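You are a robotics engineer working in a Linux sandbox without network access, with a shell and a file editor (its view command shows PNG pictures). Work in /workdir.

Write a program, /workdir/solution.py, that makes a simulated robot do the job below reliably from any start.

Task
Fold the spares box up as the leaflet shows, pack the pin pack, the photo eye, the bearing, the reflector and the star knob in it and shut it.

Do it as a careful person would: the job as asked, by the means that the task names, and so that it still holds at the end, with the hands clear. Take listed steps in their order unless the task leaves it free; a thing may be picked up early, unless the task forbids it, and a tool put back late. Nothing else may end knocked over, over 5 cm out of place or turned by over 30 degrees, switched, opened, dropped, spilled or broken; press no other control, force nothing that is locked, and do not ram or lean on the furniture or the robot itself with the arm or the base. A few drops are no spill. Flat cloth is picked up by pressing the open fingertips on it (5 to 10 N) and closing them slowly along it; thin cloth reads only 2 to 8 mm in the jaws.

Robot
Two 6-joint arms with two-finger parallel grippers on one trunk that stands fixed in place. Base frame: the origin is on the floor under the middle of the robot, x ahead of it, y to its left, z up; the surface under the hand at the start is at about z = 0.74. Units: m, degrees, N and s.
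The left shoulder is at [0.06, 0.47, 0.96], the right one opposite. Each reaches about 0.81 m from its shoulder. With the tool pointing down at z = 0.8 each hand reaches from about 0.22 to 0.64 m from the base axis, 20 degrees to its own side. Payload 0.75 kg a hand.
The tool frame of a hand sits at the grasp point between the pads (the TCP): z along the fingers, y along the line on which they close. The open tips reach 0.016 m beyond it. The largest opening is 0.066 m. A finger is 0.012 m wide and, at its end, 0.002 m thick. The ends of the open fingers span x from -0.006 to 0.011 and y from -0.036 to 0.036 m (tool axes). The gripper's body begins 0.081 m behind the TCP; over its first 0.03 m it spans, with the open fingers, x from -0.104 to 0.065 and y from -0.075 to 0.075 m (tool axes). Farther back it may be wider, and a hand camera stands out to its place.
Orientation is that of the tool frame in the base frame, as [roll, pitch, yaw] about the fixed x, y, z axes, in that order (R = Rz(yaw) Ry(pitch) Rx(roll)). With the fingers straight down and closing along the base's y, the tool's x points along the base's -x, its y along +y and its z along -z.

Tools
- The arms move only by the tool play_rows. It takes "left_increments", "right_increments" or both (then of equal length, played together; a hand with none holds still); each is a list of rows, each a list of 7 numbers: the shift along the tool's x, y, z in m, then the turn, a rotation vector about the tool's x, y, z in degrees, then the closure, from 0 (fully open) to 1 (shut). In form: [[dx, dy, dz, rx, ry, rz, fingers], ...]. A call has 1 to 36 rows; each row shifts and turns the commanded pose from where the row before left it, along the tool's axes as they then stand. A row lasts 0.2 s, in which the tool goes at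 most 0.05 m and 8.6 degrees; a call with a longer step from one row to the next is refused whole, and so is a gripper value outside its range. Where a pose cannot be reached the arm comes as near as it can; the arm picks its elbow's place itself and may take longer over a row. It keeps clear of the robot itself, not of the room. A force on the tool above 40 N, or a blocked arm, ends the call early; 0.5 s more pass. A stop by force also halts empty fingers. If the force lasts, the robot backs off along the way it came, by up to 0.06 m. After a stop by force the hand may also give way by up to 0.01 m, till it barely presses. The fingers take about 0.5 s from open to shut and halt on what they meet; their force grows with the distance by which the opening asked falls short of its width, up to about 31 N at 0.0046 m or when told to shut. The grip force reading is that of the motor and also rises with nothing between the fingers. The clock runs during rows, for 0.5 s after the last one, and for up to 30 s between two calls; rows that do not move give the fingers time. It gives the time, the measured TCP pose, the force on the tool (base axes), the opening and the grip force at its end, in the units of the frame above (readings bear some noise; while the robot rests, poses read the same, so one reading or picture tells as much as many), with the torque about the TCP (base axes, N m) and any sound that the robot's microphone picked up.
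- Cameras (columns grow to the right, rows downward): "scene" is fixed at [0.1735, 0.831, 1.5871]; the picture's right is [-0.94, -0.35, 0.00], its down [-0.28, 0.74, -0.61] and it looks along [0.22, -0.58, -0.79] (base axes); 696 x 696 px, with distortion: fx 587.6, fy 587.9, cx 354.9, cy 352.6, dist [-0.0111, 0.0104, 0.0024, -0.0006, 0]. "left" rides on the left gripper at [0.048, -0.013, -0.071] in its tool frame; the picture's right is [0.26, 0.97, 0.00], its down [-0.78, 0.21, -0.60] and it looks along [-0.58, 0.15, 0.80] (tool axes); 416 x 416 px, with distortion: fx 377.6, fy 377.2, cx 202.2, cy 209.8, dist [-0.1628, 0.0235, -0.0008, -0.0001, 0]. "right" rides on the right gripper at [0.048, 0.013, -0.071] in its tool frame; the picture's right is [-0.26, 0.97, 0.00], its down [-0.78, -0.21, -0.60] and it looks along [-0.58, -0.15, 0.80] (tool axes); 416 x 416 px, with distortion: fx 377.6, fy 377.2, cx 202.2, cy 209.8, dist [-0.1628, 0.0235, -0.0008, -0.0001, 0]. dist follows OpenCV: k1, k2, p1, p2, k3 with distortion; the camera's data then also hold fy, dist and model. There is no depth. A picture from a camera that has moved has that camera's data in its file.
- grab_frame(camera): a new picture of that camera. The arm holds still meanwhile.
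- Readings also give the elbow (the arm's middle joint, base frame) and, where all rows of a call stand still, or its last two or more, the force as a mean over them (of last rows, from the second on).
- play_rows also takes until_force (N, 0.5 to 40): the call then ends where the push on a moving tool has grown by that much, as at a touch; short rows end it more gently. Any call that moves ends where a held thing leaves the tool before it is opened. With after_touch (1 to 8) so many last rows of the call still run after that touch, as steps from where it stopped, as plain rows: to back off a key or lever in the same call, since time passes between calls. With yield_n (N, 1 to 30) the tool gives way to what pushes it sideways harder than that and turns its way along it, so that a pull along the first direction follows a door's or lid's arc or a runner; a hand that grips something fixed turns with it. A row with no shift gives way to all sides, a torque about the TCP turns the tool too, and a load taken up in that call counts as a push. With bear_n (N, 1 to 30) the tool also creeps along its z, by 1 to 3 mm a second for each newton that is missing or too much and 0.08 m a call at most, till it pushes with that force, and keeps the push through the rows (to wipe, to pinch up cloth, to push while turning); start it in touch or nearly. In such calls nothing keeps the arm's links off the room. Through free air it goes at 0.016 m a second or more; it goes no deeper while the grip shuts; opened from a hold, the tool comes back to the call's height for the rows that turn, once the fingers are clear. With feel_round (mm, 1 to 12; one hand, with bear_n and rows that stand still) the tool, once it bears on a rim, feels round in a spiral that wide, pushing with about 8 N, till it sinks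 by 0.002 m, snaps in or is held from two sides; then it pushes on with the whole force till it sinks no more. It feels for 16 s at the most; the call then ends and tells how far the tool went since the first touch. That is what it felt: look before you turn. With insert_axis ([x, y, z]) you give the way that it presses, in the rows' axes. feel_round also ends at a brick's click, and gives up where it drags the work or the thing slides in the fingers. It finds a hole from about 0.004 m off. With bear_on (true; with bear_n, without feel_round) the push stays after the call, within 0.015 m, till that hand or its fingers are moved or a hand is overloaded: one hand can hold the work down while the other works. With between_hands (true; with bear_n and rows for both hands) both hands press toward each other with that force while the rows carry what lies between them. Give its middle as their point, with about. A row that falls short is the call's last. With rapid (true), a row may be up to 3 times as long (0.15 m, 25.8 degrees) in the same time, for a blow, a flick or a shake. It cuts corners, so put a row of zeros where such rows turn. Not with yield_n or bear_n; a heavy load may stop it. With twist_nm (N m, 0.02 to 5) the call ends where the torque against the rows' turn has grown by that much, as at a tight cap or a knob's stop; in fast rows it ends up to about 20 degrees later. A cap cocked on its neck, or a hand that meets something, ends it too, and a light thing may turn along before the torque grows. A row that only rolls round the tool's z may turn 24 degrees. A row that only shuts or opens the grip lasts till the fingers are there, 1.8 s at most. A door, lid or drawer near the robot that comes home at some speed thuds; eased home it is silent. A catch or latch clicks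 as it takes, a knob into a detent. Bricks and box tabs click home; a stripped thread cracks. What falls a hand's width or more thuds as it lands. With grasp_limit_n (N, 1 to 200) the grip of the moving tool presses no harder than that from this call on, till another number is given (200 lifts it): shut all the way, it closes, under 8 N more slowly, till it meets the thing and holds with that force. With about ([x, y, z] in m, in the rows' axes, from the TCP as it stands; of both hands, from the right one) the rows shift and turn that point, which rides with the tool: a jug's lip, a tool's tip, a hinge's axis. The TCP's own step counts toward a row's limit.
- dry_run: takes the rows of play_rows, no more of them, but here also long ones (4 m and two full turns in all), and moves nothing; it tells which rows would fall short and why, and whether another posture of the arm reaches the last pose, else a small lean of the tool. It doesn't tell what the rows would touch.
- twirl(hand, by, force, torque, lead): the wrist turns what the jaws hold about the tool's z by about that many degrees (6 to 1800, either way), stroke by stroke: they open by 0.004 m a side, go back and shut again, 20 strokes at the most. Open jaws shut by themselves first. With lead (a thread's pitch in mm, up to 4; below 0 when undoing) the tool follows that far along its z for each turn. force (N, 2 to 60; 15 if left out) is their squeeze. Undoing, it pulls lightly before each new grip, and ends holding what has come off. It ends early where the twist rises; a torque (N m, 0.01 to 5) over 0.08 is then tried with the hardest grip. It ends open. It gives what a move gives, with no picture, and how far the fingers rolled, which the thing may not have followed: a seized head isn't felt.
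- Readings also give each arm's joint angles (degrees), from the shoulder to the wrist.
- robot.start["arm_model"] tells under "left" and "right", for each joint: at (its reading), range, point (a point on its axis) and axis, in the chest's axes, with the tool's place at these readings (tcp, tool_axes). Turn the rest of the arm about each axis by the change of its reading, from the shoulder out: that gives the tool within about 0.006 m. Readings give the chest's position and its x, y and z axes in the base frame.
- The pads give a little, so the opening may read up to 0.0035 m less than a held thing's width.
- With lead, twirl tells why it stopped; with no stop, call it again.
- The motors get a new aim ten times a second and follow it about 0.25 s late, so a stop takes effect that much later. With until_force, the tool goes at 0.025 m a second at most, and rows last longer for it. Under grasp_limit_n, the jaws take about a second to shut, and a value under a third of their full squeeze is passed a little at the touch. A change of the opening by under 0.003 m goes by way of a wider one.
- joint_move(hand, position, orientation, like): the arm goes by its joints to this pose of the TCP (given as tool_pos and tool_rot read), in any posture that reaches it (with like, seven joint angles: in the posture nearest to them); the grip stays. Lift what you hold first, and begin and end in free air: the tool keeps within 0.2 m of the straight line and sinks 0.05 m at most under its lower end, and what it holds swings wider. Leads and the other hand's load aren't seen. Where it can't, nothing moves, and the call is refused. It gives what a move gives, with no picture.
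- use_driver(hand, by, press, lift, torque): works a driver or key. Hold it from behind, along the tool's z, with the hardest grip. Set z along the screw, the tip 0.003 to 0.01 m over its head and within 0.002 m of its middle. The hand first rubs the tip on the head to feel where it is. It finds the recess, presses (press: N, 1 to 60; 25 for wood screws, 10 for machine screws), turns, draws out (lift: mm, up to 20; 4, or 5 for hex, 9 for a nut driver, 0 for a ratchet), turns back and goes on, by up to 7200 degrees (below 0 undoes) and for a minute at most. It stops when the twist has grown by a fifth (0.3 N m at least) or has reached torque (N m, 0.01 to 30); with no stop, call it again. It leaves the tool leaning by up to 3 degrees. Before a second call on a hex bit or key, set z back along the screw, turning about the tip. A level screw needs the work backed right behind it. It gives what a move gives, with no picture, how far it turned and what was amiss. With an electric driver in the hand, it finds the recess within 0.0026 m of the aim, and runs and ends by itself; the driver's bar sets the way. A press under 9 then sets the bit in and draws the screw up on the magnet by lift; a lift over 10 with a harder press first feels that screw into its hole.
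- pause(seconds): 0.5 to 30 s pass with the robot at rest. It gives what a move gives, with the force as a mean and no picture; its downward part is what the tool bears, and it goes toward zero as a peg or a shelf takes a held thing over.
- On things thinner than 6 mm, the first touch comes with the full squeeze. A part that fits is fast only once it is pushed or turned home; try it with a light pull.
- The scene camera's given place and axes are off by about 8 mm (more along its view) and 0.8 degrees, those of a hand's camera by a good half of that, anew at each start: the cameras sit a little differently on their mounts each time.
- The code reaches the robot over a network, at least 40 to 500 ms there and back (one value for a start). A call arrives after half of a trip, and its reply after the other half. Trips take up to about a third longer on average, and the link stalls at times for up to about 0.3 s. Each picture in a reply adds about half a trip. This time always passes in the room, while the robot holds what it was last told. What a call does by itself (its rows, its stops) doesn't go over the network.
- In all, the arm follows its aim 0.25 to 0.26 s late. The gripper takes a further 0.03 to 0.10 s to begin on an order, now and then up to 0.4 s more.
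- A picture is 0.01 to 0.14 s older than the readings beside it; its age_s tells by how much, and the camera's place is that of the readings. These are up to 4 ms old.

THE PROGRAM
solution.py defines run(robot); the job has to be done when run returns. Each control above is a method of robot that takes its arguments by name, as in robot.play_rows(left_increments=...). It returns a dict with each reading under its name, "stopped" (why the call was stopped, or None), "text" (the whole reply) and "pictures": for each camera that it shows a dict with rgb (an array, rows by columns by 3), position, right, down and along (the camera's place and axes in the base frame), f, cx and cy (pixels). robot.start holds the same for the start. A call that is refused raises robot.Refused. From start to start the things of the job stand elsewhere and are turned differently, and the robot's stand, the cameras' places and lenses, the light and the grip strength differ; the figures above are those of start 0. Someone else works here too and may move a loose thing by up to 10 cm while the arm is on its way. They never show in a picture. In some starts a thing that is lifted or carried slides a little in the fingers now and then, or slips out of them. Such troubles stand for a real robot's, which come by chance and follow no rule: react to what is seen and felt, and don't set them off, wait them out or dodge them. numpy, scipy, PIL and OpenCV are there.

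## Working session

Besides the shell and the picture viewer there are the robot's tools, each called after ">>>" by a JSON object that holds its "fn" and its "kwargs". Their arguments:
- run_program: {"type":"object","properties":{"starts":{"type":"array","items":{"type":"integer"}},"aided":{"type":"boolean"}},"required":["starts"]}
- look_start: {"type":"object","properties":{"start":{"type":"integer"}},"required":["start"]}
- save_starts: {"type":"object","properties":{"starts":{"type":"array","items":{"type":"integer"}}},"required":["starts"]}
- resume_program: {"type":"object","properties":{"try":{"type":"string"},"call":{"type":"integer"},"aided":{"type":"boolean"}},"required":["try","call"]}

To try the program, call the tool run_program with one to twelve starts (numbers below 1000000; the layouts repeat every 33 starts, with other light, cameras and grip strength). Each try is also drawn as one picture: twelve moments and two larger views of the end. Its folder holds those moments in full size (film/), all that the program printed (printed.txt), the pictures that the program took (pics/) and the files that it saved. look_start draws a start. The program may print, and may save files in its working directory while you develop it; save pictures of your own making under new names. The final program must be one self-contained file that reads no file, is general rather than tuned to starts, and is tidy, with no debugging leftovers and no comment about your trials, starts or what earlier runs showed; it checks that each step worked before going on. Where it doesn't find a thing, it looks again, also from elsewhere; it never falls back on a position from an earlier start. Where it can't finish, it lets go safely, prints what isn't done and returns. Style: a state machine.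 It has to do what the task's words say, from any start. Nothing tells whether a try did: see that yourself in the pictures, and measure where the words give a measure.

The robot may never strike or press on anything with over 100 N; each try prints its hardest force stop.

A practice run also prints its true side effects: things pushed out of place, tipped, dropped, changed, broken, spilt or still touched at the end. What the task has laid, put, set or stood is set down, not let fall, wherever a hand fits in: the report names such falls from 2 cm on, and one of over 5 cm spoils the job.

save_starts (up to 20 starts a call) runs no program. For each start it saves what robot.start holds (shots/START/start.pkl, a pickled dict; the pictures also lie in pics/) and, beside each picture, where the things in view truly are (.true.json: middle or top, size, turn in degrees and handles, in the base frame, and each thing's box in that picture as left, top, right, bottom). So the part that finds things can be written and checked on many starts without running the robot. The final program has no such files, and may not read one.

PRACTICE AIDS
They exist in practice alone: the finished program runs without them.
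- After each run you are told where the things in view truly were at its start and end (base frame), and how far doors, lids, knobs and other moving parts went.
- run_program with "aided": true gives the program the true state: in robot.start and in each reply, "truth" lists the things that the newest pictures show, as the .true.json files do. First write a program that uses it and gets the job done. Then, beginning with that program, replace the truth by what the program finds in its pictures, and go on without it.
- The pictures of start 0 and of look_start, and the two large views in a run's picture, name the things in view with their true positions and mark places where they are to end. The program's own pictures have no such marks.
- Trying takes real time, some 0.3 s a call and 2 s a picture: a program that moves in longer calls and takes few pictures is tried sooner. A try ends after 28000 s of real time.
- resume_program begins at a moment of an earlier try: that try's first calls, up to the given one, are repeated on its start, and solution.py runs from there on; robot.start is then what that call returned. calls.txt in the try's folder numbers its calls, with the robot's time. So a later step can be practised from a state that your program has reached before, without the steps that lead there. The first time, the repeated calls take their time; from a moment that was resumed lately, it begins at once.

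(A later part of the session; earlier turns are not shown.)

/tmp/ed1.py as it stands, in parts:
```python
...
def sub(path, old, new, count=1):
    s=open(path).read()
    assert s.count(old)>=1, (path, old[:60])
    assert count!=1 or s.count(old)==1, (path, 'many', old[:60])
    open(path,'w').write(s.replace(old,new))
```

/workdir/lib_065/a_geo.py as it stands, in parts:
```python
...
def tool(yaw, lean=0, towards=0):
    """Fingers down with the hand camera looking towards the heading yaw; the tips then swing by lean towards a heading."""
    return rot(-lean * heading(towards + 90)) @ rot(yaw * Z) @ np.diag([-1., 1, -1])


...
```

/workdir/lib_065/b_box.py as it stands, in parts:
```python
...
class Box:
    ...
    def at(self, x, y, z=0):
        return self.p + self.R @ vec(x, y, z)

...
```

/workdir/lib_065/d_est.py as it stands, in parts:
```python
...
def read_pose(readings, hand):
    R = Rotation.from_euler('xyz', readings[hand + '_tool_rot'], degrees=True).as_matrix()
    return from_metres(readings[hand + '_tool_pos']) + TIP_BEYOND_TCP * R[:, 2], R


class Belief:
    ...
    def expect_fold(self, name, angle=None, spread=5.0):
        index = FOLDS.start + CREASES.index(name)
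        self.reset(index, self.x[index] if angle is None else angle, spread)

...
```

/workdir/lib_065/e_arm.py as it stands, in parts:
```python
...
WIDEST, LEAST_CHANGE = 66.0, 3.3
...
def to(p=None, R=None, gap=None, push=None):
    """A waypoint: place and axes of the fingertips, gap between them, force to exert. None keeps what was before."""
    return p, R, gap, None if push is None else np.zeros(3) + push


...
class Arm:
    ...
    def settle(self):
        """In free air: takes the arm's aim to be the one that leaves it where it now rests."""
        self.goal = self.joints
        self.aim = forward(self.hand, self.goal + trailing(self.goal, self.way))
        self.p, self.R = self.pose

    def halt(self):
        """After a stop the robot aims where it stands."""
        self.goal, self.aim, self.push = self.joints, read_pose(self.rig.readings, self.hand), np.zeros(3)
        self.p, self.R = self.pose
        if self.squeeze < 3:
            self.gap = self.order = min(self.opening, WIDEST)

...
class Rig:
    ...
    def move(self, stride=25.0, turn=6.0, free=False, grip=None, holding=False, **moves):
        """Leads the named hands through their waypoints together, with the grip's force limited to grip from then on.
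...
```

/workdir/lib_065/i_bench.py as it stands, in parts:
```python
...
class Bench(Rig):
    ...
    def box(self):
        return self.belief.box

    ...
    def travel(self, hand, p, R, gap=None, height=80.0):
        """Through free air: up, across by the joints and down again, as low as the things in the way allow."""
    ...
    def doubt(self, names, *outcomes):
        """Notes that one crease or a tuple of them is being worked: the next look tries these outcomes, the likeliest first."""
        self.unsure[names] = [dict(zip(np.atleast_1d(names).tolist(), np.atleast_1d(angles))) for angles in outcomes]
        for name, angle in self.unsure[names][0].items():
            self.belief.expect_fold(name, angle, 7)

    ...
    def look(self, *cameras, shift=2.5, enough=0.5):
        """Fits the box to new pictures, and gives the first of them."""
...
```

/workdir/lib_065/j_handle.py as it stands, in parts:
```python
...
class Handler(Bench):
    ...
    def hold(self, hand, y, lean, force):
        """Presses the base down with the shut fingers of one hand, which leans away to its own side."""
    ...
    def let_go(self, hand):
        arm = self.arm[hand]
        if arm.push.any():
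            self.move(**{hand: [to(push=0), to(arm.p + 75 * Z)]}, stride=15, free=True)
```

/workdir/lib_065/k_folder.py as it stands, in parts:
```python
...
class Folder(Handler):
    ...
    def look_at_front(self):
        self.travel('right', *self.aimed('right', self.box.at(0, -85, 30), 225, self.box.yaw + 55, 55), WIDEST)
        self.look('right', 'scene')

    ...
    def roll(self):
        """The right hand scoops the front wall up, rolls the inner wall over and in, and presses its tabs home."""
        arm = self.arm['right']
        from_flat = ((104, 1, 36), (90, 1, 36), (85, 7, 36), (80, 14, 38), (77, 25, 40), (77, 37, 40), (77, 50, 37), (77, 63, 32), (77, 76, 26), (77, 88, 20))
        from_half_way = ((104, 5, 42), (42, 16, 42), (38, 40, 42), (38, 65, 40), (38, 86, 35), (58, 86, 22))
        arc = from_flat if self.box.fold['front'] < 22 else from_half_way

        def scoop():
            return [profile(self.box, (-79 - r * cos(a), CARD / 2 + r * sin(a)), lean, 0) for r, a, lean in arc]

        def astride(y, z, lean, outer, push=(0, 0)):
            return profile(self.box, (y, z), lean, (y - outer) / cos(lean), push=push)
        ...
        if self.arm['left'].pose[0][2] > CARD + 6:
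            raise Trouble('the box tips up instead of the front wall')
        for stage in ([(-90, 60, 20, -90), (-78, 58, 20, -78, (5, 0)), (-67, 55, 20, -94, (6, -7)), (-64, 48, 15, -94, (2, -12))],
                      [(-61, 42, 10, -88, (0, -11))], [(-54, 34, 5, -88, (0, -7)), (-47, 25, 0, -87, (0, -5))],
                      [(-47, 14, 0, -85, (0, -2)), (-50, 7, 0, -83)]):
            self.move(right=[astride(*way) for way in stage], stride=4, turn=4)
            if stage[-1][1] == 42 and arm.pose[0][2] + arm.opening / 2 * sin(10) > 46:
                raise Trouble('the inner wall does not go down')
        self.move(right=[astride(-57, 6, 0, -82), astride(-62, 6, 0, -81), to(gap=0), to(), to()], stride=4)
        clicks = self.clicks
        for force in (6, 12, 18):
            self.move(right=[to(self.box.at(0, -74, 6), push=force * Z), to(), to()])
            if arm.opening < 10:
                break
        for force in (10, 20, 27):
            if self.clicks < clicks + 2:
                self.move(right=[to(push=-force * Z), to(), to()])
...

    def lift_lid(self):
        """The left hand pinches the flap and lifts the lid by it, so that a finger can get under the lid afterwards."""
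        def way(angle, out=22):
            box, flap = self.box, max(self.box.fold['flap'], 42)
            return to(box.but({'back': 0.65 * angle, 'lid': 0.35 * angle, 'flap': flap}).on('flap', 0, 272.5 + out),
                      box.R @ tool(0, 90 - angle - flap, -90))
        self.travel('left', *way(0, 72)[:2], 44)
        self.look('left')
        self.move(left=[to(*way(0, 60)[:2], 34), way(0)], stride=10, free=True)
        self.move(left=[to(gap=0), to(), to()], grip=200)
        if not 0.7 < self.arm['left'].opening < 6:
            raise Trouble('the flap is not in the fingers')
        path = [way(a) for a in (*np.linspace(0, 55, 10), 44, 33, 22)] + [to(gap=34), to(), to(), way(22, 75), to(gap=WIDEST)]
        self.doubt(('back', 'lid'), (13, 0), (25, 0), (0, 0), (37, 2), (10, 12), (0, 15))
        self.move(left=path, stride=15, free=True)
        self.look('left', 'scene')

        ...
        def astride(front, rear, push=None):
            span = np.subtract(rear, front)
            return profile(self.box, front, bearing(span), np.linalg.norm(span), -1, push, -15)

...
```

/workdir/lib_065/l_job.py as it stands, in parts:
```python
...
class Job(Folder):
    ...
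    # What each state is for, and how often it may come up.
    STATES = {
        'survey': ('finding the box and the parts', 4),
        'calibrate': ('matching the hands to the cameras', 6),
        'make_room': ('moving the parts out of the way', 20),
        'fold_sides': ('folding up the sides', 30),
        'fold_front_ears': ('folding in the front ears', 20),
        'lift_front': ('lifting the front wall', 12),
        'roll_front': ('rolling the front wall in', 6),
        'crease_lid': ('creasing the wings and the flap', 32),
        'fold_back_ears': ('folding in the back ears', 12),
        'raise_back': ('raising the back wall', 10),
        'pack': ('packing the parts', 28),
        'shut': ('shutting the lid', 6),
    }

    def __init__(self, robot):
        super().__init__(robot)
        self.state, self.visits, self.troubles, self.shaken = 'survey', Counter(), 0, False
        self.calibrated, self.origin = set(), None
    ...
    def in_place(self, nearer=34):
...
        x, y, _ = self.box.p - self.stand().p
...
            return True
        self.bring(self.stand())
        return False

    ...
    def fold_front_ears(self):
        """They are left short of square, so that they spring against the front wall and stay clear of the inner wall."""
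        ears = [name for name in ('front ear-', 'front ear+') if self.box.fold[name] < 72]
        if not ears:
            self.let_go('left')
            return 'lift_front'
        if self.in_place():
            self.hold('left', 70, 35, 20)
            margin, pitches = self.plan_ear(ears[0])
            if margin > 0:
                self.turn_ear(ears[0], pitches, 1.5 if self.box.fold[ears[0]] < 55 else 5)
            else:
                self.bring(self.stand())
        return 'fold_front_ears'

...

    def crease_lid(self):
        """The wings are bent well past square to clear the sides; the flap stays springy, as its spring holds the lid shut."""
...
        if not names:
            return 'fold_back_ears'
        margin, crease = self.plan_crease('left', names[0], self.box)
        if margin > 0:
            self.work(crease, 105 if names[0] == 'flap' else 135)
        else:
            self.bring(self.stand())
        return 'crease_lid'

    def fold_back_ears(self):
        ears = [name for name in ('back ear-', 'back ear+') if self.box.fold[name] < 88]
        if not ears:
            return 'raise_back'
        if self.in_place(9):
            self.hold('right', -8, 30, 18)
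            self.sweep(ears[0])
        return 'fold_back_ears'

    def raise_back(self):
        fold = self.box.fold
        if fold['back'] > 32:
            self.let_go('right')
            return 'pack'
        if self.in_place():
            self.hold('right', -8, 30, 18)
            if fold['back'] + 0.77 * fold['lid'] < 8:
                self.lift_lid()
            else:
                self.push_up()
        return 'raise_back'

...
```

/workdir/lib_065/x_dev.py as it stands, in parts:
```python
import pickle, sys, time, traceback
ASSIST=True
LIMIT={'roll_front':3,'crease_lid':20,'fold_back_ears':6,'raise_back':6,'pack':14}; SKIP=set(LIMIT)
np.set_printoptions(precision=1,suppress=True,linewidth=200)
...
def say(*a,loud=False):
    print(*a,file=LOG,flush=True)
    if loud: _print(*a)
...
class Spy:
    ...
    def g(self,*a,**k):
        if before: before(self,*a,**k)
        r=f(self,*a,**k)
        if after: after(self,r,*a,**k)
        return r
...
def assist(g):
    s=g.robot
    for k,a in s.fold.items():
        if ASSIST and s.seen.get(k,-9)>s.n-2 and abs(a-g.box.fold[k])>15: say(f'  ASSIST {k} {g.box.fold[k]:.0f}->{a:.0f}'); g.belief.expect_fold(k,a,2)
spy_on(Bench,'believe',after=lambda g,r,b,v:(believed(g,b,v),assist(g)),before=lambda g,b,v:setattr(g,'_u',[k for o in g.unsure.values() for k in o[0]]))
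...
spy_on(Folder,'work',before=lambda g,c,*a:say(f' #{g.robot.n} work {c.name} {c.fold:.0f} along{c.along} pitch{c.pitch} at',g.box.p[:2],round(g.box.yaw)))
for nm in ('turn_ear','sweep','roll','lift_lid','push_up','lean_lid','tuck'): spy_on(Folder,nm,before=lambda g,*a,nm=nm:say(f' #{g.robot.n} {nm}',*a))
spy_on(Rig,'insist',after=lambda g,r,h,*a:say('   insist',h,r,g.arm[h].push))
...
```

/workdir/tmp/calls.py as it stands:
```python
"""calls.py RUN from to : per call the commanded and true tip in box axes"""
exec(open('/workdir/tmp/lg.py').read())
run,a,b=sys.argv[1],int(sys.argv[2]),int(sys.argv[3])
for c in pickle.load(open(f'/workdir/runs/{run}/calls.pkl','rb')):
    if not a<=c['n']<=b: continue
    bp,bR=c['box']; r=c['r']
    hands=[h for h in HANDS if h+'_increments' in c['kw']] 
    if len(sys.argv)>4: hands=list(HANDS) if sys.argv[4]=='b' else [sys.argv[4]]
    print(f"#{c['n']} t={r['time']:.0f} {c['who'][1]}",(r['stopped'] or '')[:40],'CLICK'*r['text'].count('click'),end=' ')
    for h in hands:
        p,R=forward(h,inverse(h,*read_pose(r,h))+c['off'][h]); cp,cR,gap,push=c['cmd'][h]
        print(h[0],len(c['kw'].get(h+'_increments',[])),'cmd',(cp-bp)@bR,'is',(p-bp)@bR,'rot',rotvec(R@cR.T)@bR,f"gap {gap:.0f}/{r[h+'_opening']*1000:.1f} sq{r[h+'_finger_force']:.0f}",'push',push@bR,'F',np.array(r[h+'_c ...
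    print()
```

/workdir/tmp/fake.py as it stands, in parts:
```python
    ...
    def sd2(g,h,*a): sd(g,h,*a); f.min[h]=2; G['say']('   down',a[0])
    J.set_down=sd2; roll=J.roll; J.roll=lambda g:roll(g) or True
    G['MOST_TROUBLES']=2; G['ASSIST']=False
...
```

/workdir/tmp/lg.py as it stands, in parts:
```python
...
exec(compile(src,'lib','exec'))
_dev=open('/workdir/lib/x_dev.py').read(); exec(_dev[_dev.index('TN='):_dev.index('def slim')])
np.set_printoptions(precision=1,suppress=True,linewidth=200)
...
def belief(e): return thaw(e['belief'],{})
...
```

```bash
cd /workdir; cat > /tmp/e4.py <<'EOF'
exec(open('/tmp/ed1.py').read())
B='lib/i_bench.py'; K='lib/k_folder.py'; L='lib/l_job.py'; H='lib/j_handle.py'; A='lib/e_arm.py'
sub(A,'''        """After a stop the robot aims where it stands."""
        self.goal, self.aim, self.push = self.joints, read_pose(self.rig.readings, self.hand), np.zeros(3)
        self.p, self.R = self.pose
''','''        """After a stop the robot holds the arm where it stands, and pushes no more."""
        self.way, self.push = np.zeros(6), np.zeros(3)
        self.settle()
''')
s=open(K).read()
a=s.index("        self.move(right=[astride(-57, 6, 0, -82)"); b=s.index("    def lift_lid(self):")
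s=s[:a]+'''        self.move(right=[astride(-57, 6, 0, -82), astride(-62, 7, 0, -81)], stride=4)

    def straddle_front(self):
        """Sets the right hand's fingers astride the front wall that stands rolled in."""
        self.travel('right', self.box.at(0, -72, 85), self.box.R @ tool(0), WIDEST)
        self.look('right', shift=2)
        self.doubt(('front', 'top', 'inner'), (89, 80, 99), (50, 50, 47))
        self.move(right=[to(self.box.at(0, -72, 60), gap=40), to(self.box.at(0, -72, 7))], stride=8)

    def press_home(self):
        """Pinches the front and inner walls together at their foot, lifts them till the tabs pass the base, and presses these in."""
        self.move(right=[to(gap=0), to(), to()], grip=200)
        for force in (6, 12, 18):
            self.move(right=[to(self.box.at(0, -74, 8), push=force * Z), to(), to()])
            if self.arm['right'].opening < 10:
                break
        for force in (12, 22, 28, 33):
            if self.clicks < 2:
                self.move(right=[to(push=-force * Z), to(), to()])
        self.move(right=[to(push=0), to(gap=40), to(), to(), to(self.box.at(0, -74, 85), gap=WIDEST)], stride=15, free=True)
        self.look_at_front()

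'''+s[b:]
open(K,'w').write(s)
sub(K,'''"""The right hand scoops the front wall up, rolls the inner wall over and in, and presses its tabs home."""''','''"""The right hand scoops the front wall up and rolls the inner wall over and in; it ends astride both."""''')
sub(L,'''        if self.in_place():
            self.hold('left', 5, 43, 21)
            clicked = self.roll()
            if clicked and self.box.fold['front'] > 82:
                self.let_go('left')
                return 'crease_lid'
        return 'roll_front'
''','''        """The wall is locked once both tabs have clicked, or once it has stood several pressings."""
        standing = self.box.fold['front'] > 75
        if standing and (self.clicks >= 2 or self.visits['roll_front'] > 5):
            self.let_go('left')
            return 'fold_back_ears'
        if self.in_place():
            self.hold('left', 5, 43, 21)
            if standing:
                self.straddle_front()
            else:
                self.roll()
            self.press_home()
        return 'roll_front'
''')
s=open(L).read()
a=s.index("    def crease_lid(self):"); b=s.index("    def fold_back_ears(self):"); c=s.index("    def raise_back(self):")
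s=s[:a]+s[b:c].replace("            return 'raise_back'","            self.let_go('right')\n            return 'crease_lid'")+s[a:b].replace("return 'fold_back_ears'","return 'raise_back'")+s[c:]
s=s.replace("""        'roll_front': ('rolling the front wall in', 6),
        'crease_lid': ('creasing the wings and the flap', 32),
        'fold_back_ears': ('folding in the back ears', 12),
""","""        'roll_front': ('rolling the front wall in', 9),
        'fold_back_ears': ('folding in the back ears', 12),
        'crease_lid': ('creasing the wings and the flap', 32),
""")
open(L,'w').write(s)
sub('tmp/fake.py',"roll=J.roll; J.roll=lambda g:roll(g) or True","roll=J.roll; J.roll=lambda g:(roll(g),setattr(g,'clicks',2))")
sub('lib/x_dev.py',"'sweep','roll',","'sweep','roll','straddle_front',")
sub('lib/x_dev.py',"ASSIST=True","ASSIST=False")
sub('lib/x_dev.py',"; SKIP=set(LIMIT)","; SKIP=set()")
sub('lib/x_dev.py',"if ASSIST and s.seen.get(k,-9)>s.n-2 and abs(a-g.box.fold[k])>15: say(f'  ASSIST {k} {g.box.fold[k]:.0f}->{a:.0f}'); g.belief.expect_fold(k,a,2)","if s.seen.get(k,-9)>s.n-2 and abs(a-g.box.fold[k])>15:\n            say(f'  WRONG {k} {g.box.fold[k]:.0f}->{a:.0f}')\n            if ASSIST: g.belief.expect_fold(k,a,2)")
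EOF
python /tmp/e4.py; ./mk; tmp/fall 3 12 0 7; grep -v look /tmp/f/log3.txt | grep -v work| cut -c1-150;  grep -v look /tmp/f/log12.txt | grep -v work| cut -c1-150
```

```text
0 rows 3248 pics 130 shifts 4 carry 1 drag 0 END #617 t=650 
3 rows 2984 pics 129 shifts 3 carry 1 drag 0 packing the parts: there is no way to move the reflector | END #603 t=597 
7 rows 3145 pics 131 shifts 5 carry 1 drag 0 END #623 t=629 
12 rows 3099 pics 132 shifts 3 carry 2 drag 0 packing the parts: there is no way to move the pin pack | END #614 t=620 
cwd /tmp/f/3 ['tmp/fake.py', '3', '12', '0']
#0 t=0 [0s cpu 0] survey
#2 t=6 [0s cpu 0] calibrate
#16 t=34 [1s cpu 1] make_room
#16 t=34 [1s cpu 1] fold_sides
#154 t=134 [2s cpu 2] fold_front_ears
 #154 take pin pack [ 423. -139.] right [94. 15.  0.]
   down [ 462. -226.    0.]
 #166 take photo eye [506. -60.] right [44. 15.  0.]
   down [ 504. -296.    0.]
 #177 take star knob [427.   3.] right [52.2 15.   0. ]
   down [ 322. -226.    0.]
 #188 carry from [397. 282.] -20 to [388.   2.]
 #202 turn_ear front ear- (-10, -10) 1.5
 #212 turn_ear front ear+ (0, 10) 1.5
#223 t=226 [2s cpu 2] lift_front
#247 t=245 [3s cpu 3] roll_front
 #253 roll
#269 t=280 [3s cpu 3] fold_back_ears
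 #275 sweep back ear-
 #284 sweep back ear+
#294 t=315 [3s cpu 3] crease_lid
#474 t=439 [4s cpu 4] raise_back
 #480 lift_lid
 #487 push_up
#496 t=480 [4s cpu 4] pack
 #496 stow pin pack [ 462. -226.] right [31.3 15.   0. ] 90 15
 #496 take pin pack [ 462. -226.] right [31.3 15.   0. ]
   down [340.    6.2   3. ]
 #512 stow photo eye [ 504. -296.] right [21.4 15.   0. ] 90 15
 #512 take photo eye [ 504. -296.] right [21.4 15.   0. ]
   down [382.  -15.8   3. ]
 #528 stow bearing [ 578. -203.] right [27.3 15.   0. ] 90 15
 #528 take bearing [ 578. -203.] right [27.3 15.   0. ]
   down [429.  -23.8   3. ]
 #544 stow star knob [ 322. -226.] right [73. 15.  0.] 90 15
 #544 take star knob [ 322. -226.] right [73. 15.  0.]
   down [384.   43.2   3. ]
#560 packing the parts: there is no way to move the reflector
#560 t=537 [5s cpu 5] recover
#563 t=541 [5s cpu 5] pack
 #563 stow reflector [572.  19.] left [-24.  24. -12.] -90 15
 #563 take reflector [572.  19.] left [-24.  24. -12.]
   down [431.   33.2   3. ]
#579 t=556 [5s cpu 5] shut
 #579 lean_lid
   insist left [-0. -0. -0.] [ 0.  -3.7 -4.7]
 #586 tuck
   insist right [0. 0. 0.] [ 0.  0. -2.]
   insist right [0. 0. 0.] [ 0.  4. -3.]
#603 The box is folded, packed and shut.
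END #603 t=597 real 5s cpu 5s None {'survey': 1, 'calibrate': 2, 'make_room': 1, 'fold_sides': 9, 'fold_front_ears': 7, 'lift_front': 2, 'roll_front':
cwd /tmp/f/12 ['tmp/fake.py', '3', '12', '0']
#0 t=0 [0s cpu 0] survey
#2 t=8 [0s cpu 0] calibrate
#17 t=45 [1s cpu 1] make_room
#17 t=45 [1s cpu 1] fold_sides
 #86 take reflector [364. 106.] right [356.  15.  12.]
   down [ 462. -228.    0.]
 #98 carry from [317.6 344.6] 25 to [388. 320.]
#176 t=168 [2s cpu 2] fold_front_ears
 #176 take bearing [399.   2.] right [54.3 15.   0. ]
   down [ 322. -228.    0.]
 #188 take star knob [ 484. -111.] right [40.3 15.   0. ]
   down [ 392. -270.    0.]
 #199 carry from [379.6 320. ] 0 to [388.   2.]
 #213 turn_ear front ear- (-10, -10) 1.5
 #223 turn_ear front ear+ (0, 10) 1.5
#234 t=249 [3s cpu 3] lift_front
#258 t=268 [3s cpu 3] roll_front
 #264 roll
#280 t=303 [4s cpu 4] fold_back_ears
 #286 sweep back ear-
 #295 sweep back ear+
#305 t=338 [4s cpu 4] crease_lid
#485 t=462 [5s cpu 5] raise_back
 #491 lift_lid
 #498 push_up
#507 t=504 [5s cpu 5] pack
 #507 stow photo eye [587. -12.] right [10. 33. 12.] 90 21
 #507 take photo eye [587. -12.] right [10. 33. 12.]
   down [382.  -15.8   3. ]
 #523 stow bearing [ 322. -228.] right [102.7  15.    0. ] 90 15
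 #523 take bearing [ 322. -228.] right [102.7  15.    0. ]
   down [429.  -23.8   3. ]
 #539 stow reflector [ 462. -228.] right [31. 15.  0.] 90 21
 #539 take reflector [ 462. -228.] right [31. 15.  0.]
   down [431.   33.2   3. ]
 #555 stow star knob [ 392. -270.] right [61.1 15.   0. ] 90 15
 #555 take star knob [ 392. -270.] right [61.1 15.   0. ]
   down [384.   43.2   3. ]
#571 packing the parts: there is no way to move the pin pack
#571 t=559 [6s cpu 6] recover
#574 t=563 [6s cpu 6] pack
 #574 stow pin pack [540. 111.] left [-94.  15.   0.] -90 15
 #574 take pin pack [540. 111.] left [-94.  15.   0.]
   down [340.    6.2   3. ]
#590 t=579 [7s cpu 7] shut
 #590 lean_lid
   insist left [-0. -0. -0.] [ 0.  -3.7 -4.7]
 #597 tuck
   insist right [0. 0. 0.] [ 0.  0. -2.]
   insist right [0. 0. 0.] [ 0.  4. -3.]
#614 The box is folded, packed and shut.
END #614 t=620 real 7s cpu 7s None {'survey': 1, 'calibrate': 2, 'make_room': 1, 'fold_sides': 11, 'fold_front_ears': 6, 'lift_front': 2, 'roll_front'
```

```bash
cd /workdir; cat lib/h_parts.py; grep -n "slipped\|knob\|bearing" runs/063_start15/log.txt | head -40 | cut -c1-170
```

```text
# ---------------------------------------------------------------- the spare parts

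WHITE, PRINT, BLUE, YELLOW, RED = (215, 215, 210), (165, 165, 162), (45, 80, 160), (205, 170, 25), (185, 30, 30)
ORANGE, STEEL, BLACK, BRASS = (175, 75, 55), (125, 125, 125), (55, 55, 55), (200, 160, 75)


def oblong(first, last, width):
    return np.array([(first, -width / 2, 0), (last, -width / 2, 0), (last, width / 2, 0), (first, width / 2, 0)], float)


def circle(diameter):
    return np.array([diameter / 2 * heading(a) for a in range(0, 360, 15)])


def traits(rgb):
    """Brightness, redness and yellowness, in a measure that the strength of the light only shifts."""
    red, green, blue = np.moveaxis(np.log(np.asarray(rgb, np.float32) + 20), -1, 0)
    return np.stack([(red + green + blue) / 3, red - green, 0.6 * (green - blue)], -1)


def dull_glare(picture, radius):
    """Paints over the glare and the print within each patch of glossy yellow."""
    red, green, blue = cv2.split(picture)
    yellow = (green > 1.9 * blue + 20) & (red > green)
    pale = (green > blue + 35) & (np.abs(red - green) < 0.07 * red) & (green > 200)
    count, labels = cv2.connectedComponents(cv2.morphologyEx((yellow | pale).astype(np.uint8), cv2.MORPH_CLOSE, disc(radius)))
    for patch in (labels == label for label in range(1, count)):
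        if (patch & yellow).sum() > 4 * radius ** 2:
            hull = cv2.fillConvexPoly(np.zeros(patch.shape, np.uint8), cv2.convexHull(cv2.findNonZero(patch.astype(np.uint8))), 1)
            picture[(hull > 0) & ~yellow] = np.percentile(picture[patch & yellow], 70, 0)


class Part:
    """A part: its outline, its looks (layers of outline, foot, top and colour), how it is gripped and where it goes.

    It is gripped across its own y axis. period is the turn after which it looks the same, 0 for a round part.
    """

    def __init__(self, name, outline, height, period, width, level, berth, tint, layers):
        self.name, self.outline, self.height, self.period = name, outline, height, period
        self.width, self.level, self.berth, self.tint, self.layers = width, level, berth, tint, layers
        self.p, self.yaw, self.packed = None, 0.0, False
        length, breadth = outline[:, :2].max(0)
        self.block = np.array([(-length, -breadth, level - height), (length, breadth, level)])

    def points(self, p=None, yaw=None):
        """Points round the part's top."""
        p, yaw = (self.p, self.yaw) if p is None else (p, yaw)
        ring = np.concatenate([corner + np.arange(0, length, 12)[:, None] * along
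                               for corner, along, length, _ in zip(*sides_of(self.outline[:, :2]))])
        return p + np.c_[ring, np.full(len(ring), self.height)] @ rot(yaw * Z).T

    def sketch(self, view, p, yaw, window, ground):
        """How the part would look on a raster, and the cells that it and a margin round it cover."""
        picture = np.zeros(window.points.shape, np.float32) + ground
        covered = np.zeros(window.points.shape[:2], np.float32)
        for outline, foot, top, colour in self.layers:
            flat = p + outline @ rot(yaw * Z).T
            for solid, shade in ((np.r_[flat + foot * Z, flat + top * Z], 0.62), (flat + top * Z, 1.0)):
                cells = window.shadow(view, [solid])
                picture[cells > 0] = shade * vec(*colour)
                covered = np.maximum(covered, cells)
        return picture, cv2.dilate(covered, disc(int(7 / window.step)))

    def match(self, view, p, reach, step, yaws, allowed=None):
        """The likeness (up to 1), place and heading of the best match within reach of p."""
        level = p[2] + self.layers[-1][2]
        area, window = around(p, reach, step, level), around(p, np.abs(self.outline).max() + 22, step, level)
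        rim = len(window.points) // 2 * step
        whole = Raster(area.low - rim, area.points[-1, -1, :2] + rim, step, level)
        picture = whole.of(view, view.soft)
        seen = picture.any(2) & (whole.of(view, view.arms) < 0.5)
        if seen.sum() < 100:
            return 0.0, p, self.yaw
        picture[~seen] = ground = np.median(picture[seen], 0)
        if self.tint == YELLOW:
            dull_glare(picture, int(5 / step))
        picture = traits(picture) - traits(ground)
        energy, open_cells = (picture ** 2).sum(2), 1 if allowed is None else allowed(area.points)
        hue = (traits(self.tint) - traits(ground)) * np.float32((1, 0, 0) if self.tint == BLACK else (0, 1, 1))
        tint = picture @ (hue / (hue @ hue))
        found = []
        for yaw in yaws:
            drawn, mask = self.sketch(view, p, yaw, window, ground)
            sketch = traits(cv2.GaussianBlur(drawn, (0, 0), 0.8))
            sketch = (sketch - sketch[mask > 0].mean(0)) * mask[..., None]
            sums = [cv2.matchTemplate(image, mask, cv2.TM_CCORR) for image in (energy, *cv2.split(picture))]
            spread = np.maximum(sums[0] - sum(s ** 2 for s in sums[1:]) / mask.sum(), 0.35 * (sketch ** 2).sum())
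            likeness = cv2.matchTemplate(picture, sketch, cv2.TM_CCORR) / np.sqrt(spread * (sketch ** 2).sum())
            tinted = cv2.erode((np.abs(drawn - self.tint).sum(2) < 60).astype(np.float32), disc(int(1.5 / step)))
            likeness *= np.clip(cv2.matchTemplate(tint, tinted, cv2.TM_CCORR) / max(tinted.sum(), 1) / 0.4, 0, 1)
            found.append((*peak_of(likeness * open_cells, area), yaw))
        likeness, place, yaw = max(found, key=lambda f: f[0])
        return likeness, place + p[2] * Z, yaw

    def find(self, view, p, reach, allowed=None):
        """A coarse search, then a fine one."""
        _, p, yaw = self.match(view, p, reach, 2.5, np.arange(0, max(self.period, 1), 15), allowed)
        return self.match(view, p, 6, 1.0, yaw + np.arange(-10, 11, 2) if self.period else [0.0])

    def spot(self, view, reach):
        """Looks for the part near where it was; notes its place if it is there."""
        likeness, p, yaw = self.find(view, self.p, reach)
        if likeness > 0.5:
            self.p, self.yaw = p, yaw
        return likeness > 0.5


def spare_parts():
    """The parts, in the order in which they are packed. Berths are in the box's axes, with each part along its y."""
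    return [
        Part('pin pack', oblong(-45, 45, 28), 22, 360, 28, 6, (-48, 0), BLUE,
             [(oblong(-45, 45, 28), 0, 22, WHITE), (oblong(-28, 41, 12), 22, 22, PRINT), (oblong(-45, -32, 28), 22, 22, BLUE)]),
        Part('photo eye', oblong(-35, 35, 30), 20, 180, 30, 6, (-6, -22), YELLOW, [(oblong(-23, 23, 30), 0, 20, YELLOW)]),
        Part('bearing', circle(40), 17, 0, 40, 5, (41, -30), ORANGE,
             [(circle(40), 0, 17, STEEL), (circle(35), 17, 17, ORANGE), (circle(23), 17, 17, STEEL), (circle(17), 17, 17, BLACK)]),
        Part('reflector', oblong(-25, 25, 36), 16, 180, 36, 5, (43, 27), RED,
             [(oblong(-25, 25, 36), 0, 15, WHITE), (oblong(-22, 22, 30), 16, 16, RED)]),
        Part('star knob', circle(40), 24, 0, 36, 5, (-4, 37), BLACK,
             [(circle(37), 0, 12, BLACK), (circle(18), 12, 24, BLACK), (circle(11), 24, 24, BRASS)]),
    ]
14: #19 take bearing [348.6  -1.2] right [58.4 15.   0. ]
15:   spot bearing r True [346.9  -3.3] err [4.1 6.3]  z8 tilt0
64: #195 take star knob [283.3 -85.3] right [89.9 24.   0. ]
65:   spot star knob r True [280.8 -87.6] err [3.2 4.6]  z12 tilt0
77: #231 take star knob [573.8 -56. ] right [ 8.9 24.   0. ]
78:   spot star knob r True [565.3 -36.8] err [  7.7 -14.2]  z12 tilt0
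79:#238 folding in the front ears: the star knob has slipped
86:   spot bearing s False [ 318.1 -208.7] err [4.9 2.7]  z8 tilt0
88: #242 take bearing [ 318.1 -208.7] right [15.4  5.   0. ]
89:   spot bearing r False [ 318.1 -208.7] err [4.9 2.7]  z8 tilt0
90:   spot bearing r False [ 318.1 -208.7] err [4.9 2.7]  z8 tilt0
91:   spot bearing r False [ 318.1 -208.7] err [4.9 2.7]  z8 tilt0
92:#248 folding in the front ears: the bearing is not where it was
101:   spot star knob r True [598.1 -51.6] err [2.9 5.6]  z12 tilt0
111:   spot star knob r True [597.6 -52. ] err [3.4 6. ]  z12 tilt0
121:   spot star knob r True [597.8 -51.3] err [3.2 5.3]  z12 tilt0
131:   spot star knob r True [597.5 -51.5] err [3.5 5.5]  z12 tilt0
141:   spot star knob r True [597.7 -51.3] err [3.3 5.3]  z12 tilt0
151:   spot star knob r True [597.6 -51.1] err [3.4 5.1]  z12 tilt0
161:   spot star knob r True [597.6 -51.2] err [3.4 5.2]  z12 tilt0
```

```bash
cd /workdir; sed -n 60,104p runs/063_start15/log.txt | cut -c1-190; cat tmp/show.py; python tmp/calls.py 063_start15 231 238 | cut -c1-220
```

```text
  #183 look l+s 782/37 err[2.2 4.1] 0.7 back ear-=-28(-32) ->side+=86 ->front ear+=-12 ->back ear+=-14
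#183 t=400 [699s cpu 16] fold_front_ears
 #183 take pin pack [ 394.4 -119.5] right [444.  15.   0.]
   spot pin pack r True [ 391.7 -122.2] err [5.3 7.2] 1 z11 tilt0
 #195 take star knob [283.3 -85.3] right [89.9 24.   0. ]
   spot star knob r True [280.8 -87.6] err [3.2 4.6]  z12 tilt0
 #206 carry from [435.8 199.9] 1 to [388.  15.]
  #209 look l 219/52 err[1.1 5. ] 0.7 back ear-=-28(-32) 
  #215 look l+s 628/107 err[2.9 3.2] 0.7 back ear-=-28(-32) 
  #218 look l+s 618/109 err[2.8 3.1] 0.7 back ear-=-28(-32) 
 #220 sweep right front ear- 126
  #222 look r 253/44 err[2.1 4.6] 0.9  
   MSG#224 stopped in row 17 (right hand): the force on the tool passed its limit at 40 N (the readings are from after the stop); the command
#224 folding in the front ears: stopped in row 17 (right hand): the force on the tool passed its limit at 40 N (the
#224 t=495 [838s cpu 18] recover
  #231 look s 625/46 err[2.6 3.5] 0.2  ->front ear-=3
#231 t=513 [863s cpu 20] fold_front_ears
 #231 take star knob [573.8 -56. ] right [ 8.9 24.   0. ]
   spot star knob r True [565.3 -36.8] err [  7.7 -14.2]  z12 tilt0
#238 folding in the front ears: the star knob has slipped
#238 t=536 [897s cpu 20] recover
  #242 poor fit 59/401
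  #242 look s 292/157 err[-4.3  1. ] -1.8 side+=32(49) front ear+=-13(46) 
  ASSIST side+ 32->49
  ASSIST front ear+ -13->46
   spot photo eye s True [ 590.2 -158.6] err [9.8 8.6] 2 z10 tilt0
   spot bearing s False [ 318.1 -208.7] err [4.9 2.7]  z8 tilt0
#242 t=544 [914s cpu 23] fold_front_ears
 #242 take bearing [ 318.1 -208.7] right [15.4  5.   0. ]
   spot bearing r False [ 318.1 -208.7] err [4.9 2.7]  z8 tilt0
   spot bearing r False [ 318.1 -208.7] err [4.9 2.7]  z8 tilt0
   spot bearing r False [ 318.1 -208.7] err [4.9 2.7]  z8 tilt0
#248 folding in the front ears: the bearing is not where it was
#248 t=558 [930s cpu 24] recover
  #250 look s 310/135 err[-4.7  1.2] -1.8 back ear-=-25(-32) 
   spot photo eye s True [ 590.4 -158.2] err [9.6 8.2] 2 z10 tilt0
#250 t=563 [938s cpu 26] fold_front_ears
   spot reflector r True [ 497.9 -203.6] err [5.1 4.6] -2 z8 tilt0
   spot pin pack r True [ 615.  -208.3] err [6.  6.3] 0 z11 tilt0
   spot photo eye r True [ 591.8 -159.7] err [8.2 9.7] -2 z10 tilt0
   spot reflector r True [ 497.9 -204.5] err [5.1 5.5] -2 z8 tilt0
   spot star knob r True [598.1 -51.6] err [2.9 5.6]  z12 tilt0
#263 folding in the front ears: a part is not to be found
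#263 t=602 [974s cpu 27] recover
  #265 look s 311/134 err[-4.5  1.2] -1.8  
"""show.py RUN:n,n,n ..."""
exec(open('/workdir/tmp/lg.py').read())
ims=[]
for a in sys.argv[1:]:
    run,ns=a.split(':'); L=log(run)
    for n in ns.split(','):
        e=min(L,key=lambda e:abs(e['n']-int(n))); ims.append(label(cv2.resize(crop(e),(416,416),interpolation=cv2.INTER_CUBIC),f"{run[-7:]} #{e['n']}"))
sheet(ims,cols=min(4,len(ims)))
#232 t=520 travel   r 21 cmd [  75.4 -118.5   50. ] is [  67.5 -117.5   47.1] rot [-0.3  0.5  0.2] gap 66/66.0 sq0 push [0. 0. 0.] F [-2.  -0.7  2.9] T [-1.  1.  0.] | 
#234 t=522 take   r 4 cmd [125.  -97.2  40.9] is [134.3 -97.7  51.1] rot [ 0.8 -1.1 -0.5] gap 60/60.1 sq0 push [0. 0. 0.] F [-11.1  -6.8   6.1] T [ 1. -0. -1.] | 
#235 t=524 take   r 7 cmd [125.  -97.1   6.9] is [126.9 -98.2   8.7] rot [-0.1 -0.5  0.1] gap 60/59.7 sq0 push [0. 0. 0.] F [-2.4 -2.9  8.4] T [-0.  1. -0.] | 
#236 t=530 take   r 4 cmd [125.  -97.1   6.9] is [131.  -99.   14.2] rot [ 0.2 -1.1 -0.1] gap 0/30.0 sq16 push [0. 0. 0.] F [-6.3 -5.8 10.7] T [2. 1. 0.] | 
#237 t=532 take   r 3 cmd [125.  -97.2  28.9] is [124.3 -99.1  28.6] rot [-0.2  0.3  0. ] gap 0/15.5 sq17 push [0. 0. 0.] F [-1.2 -1.7  1.7] T [ 3. -0. -0.] | 
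#238 t=536 travel   r 15 cmd [ -50.3 -262.2   30.5] is [ -32.2 -259.3   53.2] rot [ 1.5 -3.4 -1.5] gap 0/6.9 sq24 push [0. 0. 0.] F [-2.7 -3.4 30.1] T [-0.  4. -3.] | 
```

```bash
cd /workdir && ls && wc -l lib/*.py && cat lib/l_job.py
```

```text
__pycache__
dev
lib
lib_062
lib_063
lib_065
lib_old
mk
pics
runs
shots
solution.py
start0
tmp
   153 lib/a_geo.py
    84 lib/b_box.py
   185 lib/c_see.py
   202 lib/d_est.py
   224 lib/e_arm.py
    59 lib/f_fold.py
   100 lib/g_find.py
   123 lib/h_parts.py
   219 lib/i_bench.py
   233 lib/j_handle.py
   324 lib/k_folder.py
   299 lib/l_job.py
   119 lib/x_dev.py
  2324 total


# ---------------------------------------------------------------- the job, as a state machine

MOST_TROUBLES = 24
READY_TO_PACK = {**dict.fromkeys(CREASES, 90), 'back': 43, 'lid': 2, 'flap': 45}


class Job(Folder):
    """Each state looks at what is still to do, does one step of it, checks that step and names the next state."""

    # What each state is for, and how often it may come up.
    STATES = {
        'survey': ('finding the box and the parts', 4),
        'calibrate': ('matching the hands to the cameras', 6),
        'make_room': ('moving the parts out of the way', 20),
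        'fold_sides': ('folding up the sides', 30),
        'fold_front_ears': ('folding in the front ears', 20),
        'lift_front': ('lifting the front wall', 12),
        'roll_front': ('rolling the front wall in', 9),
        'fold_back_ears': ('folding in the back ears', 12),
        'crease_lid': ('creasing the wings and the flap', 32),
        'raise_back': ('raising the back wall', 10),
        'pack': ('packing the parts', 28),
        'shut': ('shutting the lid', 6),
    }

    def __init__(self, robot):
        super().__init__(robot)
        self.state, self.visits, self.troubles, self.shaken = 'survey', Counter(), 0, False
        self.calibrated, self.origin = set(), None

    def run(self):
        while self.state:
            self.visits[self.state] += not self.shaken
            if self.visits[self.state] > self.STATES[self.state][1] or self.troubles > MOST_TROUBLES:
                return self.give_up()
            self.step()
        print('The box is folded, packed and shut.')

    def step(self):
        try:
            if self.shaken:
                self.recover()
            else:
                self.state, self.stuck = getattr(self, self.state)(), 0
        except (Trouble, self.robot.Refused) as trouble:
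            print(f'Trouble while {self.STATES[self.state][0]}: {trouble}')
            self.troubles, self.stuck, self.shaken = self.troubles + 1, self.stuck + 1, True

    def clear_hands(self):
        """Puts back what is held, lets go of the box and goes to rest."""
        for hand in ('right', 'left'):
            arm = self.arm[hand]
            if arm.load and arm.opening > arm.load.width - 10:
                place, p, R = self.origin
                self.travel(hand, p + 25 * Z, R)
                self.set_down(hand, place, p, R)
            arm.load = None
            self.withdraw(hand)
        self.rest('right', 'left')

    def recover(self):
        self.clear_hands()
        if self.box_found:
            self.take_stock()
        self.shaken = False

    def give_up(self):
        states = list(self.STATES)
        print('Not done: ' + ', '.join(self.STATES[state][0] for state in states[states.index(self.state):]) + '.')
        for _ in range(3):
            try:
                return self.clear_hands()
            except (Trouble, self.robot.Refused) as trouble:
                print(f'Trouble while letting go: {trouble}')

    def take_stock(self):
        """With the arms at rest: finds the box and the parts anew, and the table's edges while the blank is untouched."""
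        view, before = self.picture('scene'), self.box
        self.find_box(view)
        if not self.visits['make_room']:
            self.table = Table(view)
        for part in self.parts:
            if part.packed:
                part.p, part.yaw = self.box.at(*before.local(part.p)), part.yaw + self.box.yaw - before.yaw
        self.find_parts(view)

    # ---- where the box is worked on

    def stand(self, fold=None):
        """The box squared up before the robot, where both arms reach it and its wings lie on the table."""
        x = max(self.table.near + 134, 388)
        return Box(vec(x, 2 - 0.85 * (x - 388), 0), np.eye(3), {**self.box.fold, **(fold or {})})

    def sweep_of(self, *boxes):
        """The outline of the table that the box covers on its way through these places."""
        return hull_of(np.concatenate([np.r_[box_cloud(box), [box.at(0, -195 if box.fold['front'] < 60 else -100)]] for box in boxes]))

    def shift_one(self, parts, *boxes):
        """Moves one of the parts out of the box's way to its stand through these places, if need be from hand to hand."""
        way, later = self.sweep_of(self.box, *boxes, self.stand({'side-': 85, 'side+': 85})), self.stand(READY_TO_PACK)
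        for part in parts:
            if self.shift(part, way, later, 'right', 'right') or self.shift(part, way, later, 'left', 'left'):
                return
            if all(grip.hand == 'left' for grip in self.grips(part)) and self.shift(part, self.sweep_of(self.box), self.box, 'left', 'right'):
                return
        raise Trouble(f'there is no way to move the {parts[0].name}')

    def clear_way(self, *boxes):
        """Moves one part that lies in the box's way through these places, if any does; tells whether one did."""
        self.hunt_parts()
        way = self.sweep_of(self.box, *boxes)
        in_the_way = [part for part in self.parts if not part.packed and outside(way, part.points()).min() < 14]
        if in_the_way:
            self.shift_one(in_the_way, *boxes)
        return bool(in_the_way)

    def bring(self, goal):
        for hand in HANDS:
            self.let_go(hand)
        if self.clear_way(goal):
            return
        if max(self.box.fold['side-'], self.box.fold['side+']) > 60:
            self.carry(goal)
        else:
            self.drag(goal.p)

    def in_place(self, nearer=34):
        """Tells whether the box is at its stand, or at most so much nearer; if not, takes a step to bring it there."""
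        x, y, _ = self.box.p - self.stand().p
        if -nearer < x < 20 and abs(y) < 25 and abs(self.box.yaw) < 6:
            return True
        self.bring(self.stand())
        return False

    # ---- the states

    def survey(self):
        self.rest(*HANDS)
        self.take_stock()
        return 'calibrate'

    def calibrate(self):
        """Each hand camera sees the blank from three postures, which tells how far that arm's readings are off."""
        hand = next(hand for hand in HANDS if hand not in self.calibrated)
        self.rest(OTHER[hand])
        target = min((self.box.at(0, y) for y in (-70, 200)), key=lambda p: p[1] if hand == 'right' else 0)
        options, used = self.viewpoints(hand, target, (230, 300, 380, 460, 540)), []
        for _ in range(min(5, len(options))):
            choice = max(options, key=lambda o: -o[0] / 4 + (min(np.linalg.norm(o[2] - wrist) for wrist in used) if used
                                                            else -abs(o[2][0]) - abs(o[2][2])))
            options = [option for option in options if option is not choice]
            self.travel(hand, *choice[1], WIDEST)
            if self.sight_box(hand):
                used.append(choice[2])
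            if len(used) == 3:
                break
        else:
            raise Trouble(f'the {hand} camera does not see the box well')
        self.calibrated.add(hand)
        if len(self.calibrated) < len(HANDS):
            return 'calibrate'
        self.rest(hand)
        self.take_stock()
        return 'make_room'

    def make_room(self):
        """Working the sides draws the blank to and fro, so it needs some room."""
        shifted = [Box(self.box.at(x, 0), self.box.R) for x in (-30, 20)]
        return 'make_room' if self.clear_way(*shifted) else 'fold_sides'

    def fold_sides(self):
        """The nearer side comes first, as working the farther one draws the blank towards the table's edge."""
        least = 85 if self.visits['fold_sides'] < 18 else 80
        sides = sorted((name for name in ('side-', 'side+') if self.box.fold[name] < least), key=lambda name: self.box.on(name, *PANELS[name][1])[0])
        if not sides:
            return 'fold_front_ears'
        for name in sorted(sides, key=lambda name: self.box.fold[name] < 5):
            margin, crease = self.plan_crease('left', name, self.box)
            if margin > (2 if crease.fold < 5 else 0):
                self.work(crease)
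                return 'fold_sides'
        turning = max(self.box.fold['side-'], self.box.fold['side+']) > 60
        places = [Box(vec(max(self.table.near + 150, 388), y, 0), np.eye(3) if turning else self.box.R, self.box.fold)
                  for y in sorted(range(20, 381, 60), key=lambda y: abs(y - self.box.p[1]))]
        self.bring(max(places, key=lambda box: min(8, max(self.plan_crease('left', name, box)[0] for name in sides))))
        return 'fold_sides'

    def fold_front_ears(self):
        """They are left short of square, so that they spring against the front wall and stay clear of the inner wall."""
        ears = [name for name in ('front ear-', 'front ear+') if self.box.fold[name] < 72]
        if not ears:
            self.let_go('left')
            return 'lift_front'
        if self.in_place():
            self.hold('left', 70, 35, 20)
            margin, pitches = self.plan_ear(ears[0])
            if margin > 0:
                self.turn_ear(ears[0], pitches, 1.5 if self.box.fold[ears[0]] < 55 else 5)
            else:
                self.bring(self.stand())
        return 'fold_front_ears'

    def lift_front(self):
        """The inner wall is lifted a little, so that a finger can get under it."""
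        crease = self.plan_crease('right', 'inner', self.box)[1]
        if crease.fold + self.box.fold['front'] > 7:
            return 'roll_front'
        if self.in_place():
            self.work(crease)
        return 'lift_front'

    def roll_front(self):
        """The wall is locked once both tabs have clicked, or once it has stood several pressings."""
        standing = self.box.fold['front'] > 75
        if standing and (self.clicks >= 2 or self.visits['roll_front'] > 5):
            self.let_go('left')
            return 'fold_back_ears'
        if self.in_place():
            self.hold('left', 5, 43, 21)
            if standing:
                self.straddle_front()
            else:
                self.roll()
            self.press_home()
        return 'roll_front'

    def fold_back_ears(self):
        ears = [name for name in ('back ear-', 'back ear+') if self.box.fold[name] < 88]
        if not ears:
            self.let_go('right')
            return 'crease_lid'
        if self.in_place(9):
            self.hold('right', -8, 30, 18)
            self.sweep(ears[0])
        return 'fold_back_ears'

    def crease_lid(self):
        """The wings are bent well past square to clear the sides; the flap stays springy, as its spring holds the lid shut."""
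        names = [name for name, least in (('wing-', 90), ('wing+', 90), ('flap', 38)) if self.box.fold[name] < least]
        if not names:
            return 'raise_back'
        margin, crease = self.plan_crease('left', names[0], self.box)
        if margin > 0:
            self.work(crease, 105 if names[0] == 'flap' else 135)
        else:
            self.bring(self.stand())
        return 'crease_lid'

    def raise_back(self):
        fold = self.box.fold
        if fold['back'] > 32:
            self.let_go('right')
            return 'pack'
        if self.in_place():
            self.hold('right', -8, 30, 18)
            if fold['back'] + 0.77 * fold['lid'] < 8:
                self.lift_lid()
            else:
                self.push_up()
        return 'raise_back'

    def astray(self, part):
        """Tells whether a part is still to be packed, or lies so far off its berth that it is in the way."""
        if not part.packed:
            return True
        x, y, _ = self.box.local(part.points()).T
        return bool(np.abs(x).max() > 73 or y.min() < -64 or y.max() > 68 or abs(self.box.local(part.p)[0] - part.berth[0]) > 8)

    def pack(self):
        self.hunt_parts()
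        parts = list(filter(self.astray, self.parts))
        if not parts:
            return 'shut'
        if self.in_place():
            for part in parts:
                if plan := self.packing_plan(part):
                    self.stow(part, *plan)
                    break
            else:
                self.shift_one(parts)
        return 'pack'

    def shut(self):
        if self.box.fold['lid'] < 86 and self.in_place():
            self.lean_lid()
            self.tuck()
            self.rest('left')
        self.wait(8)
        self.look('right', 'scene', shift=6, enough=0.4)
        if self.box.fold['lid'] + self.box.fold['back'] < 175:
            return 'shut'
        self.rest(*HANDS)
        return None


def run(robot):
    Job(robot).run()
```

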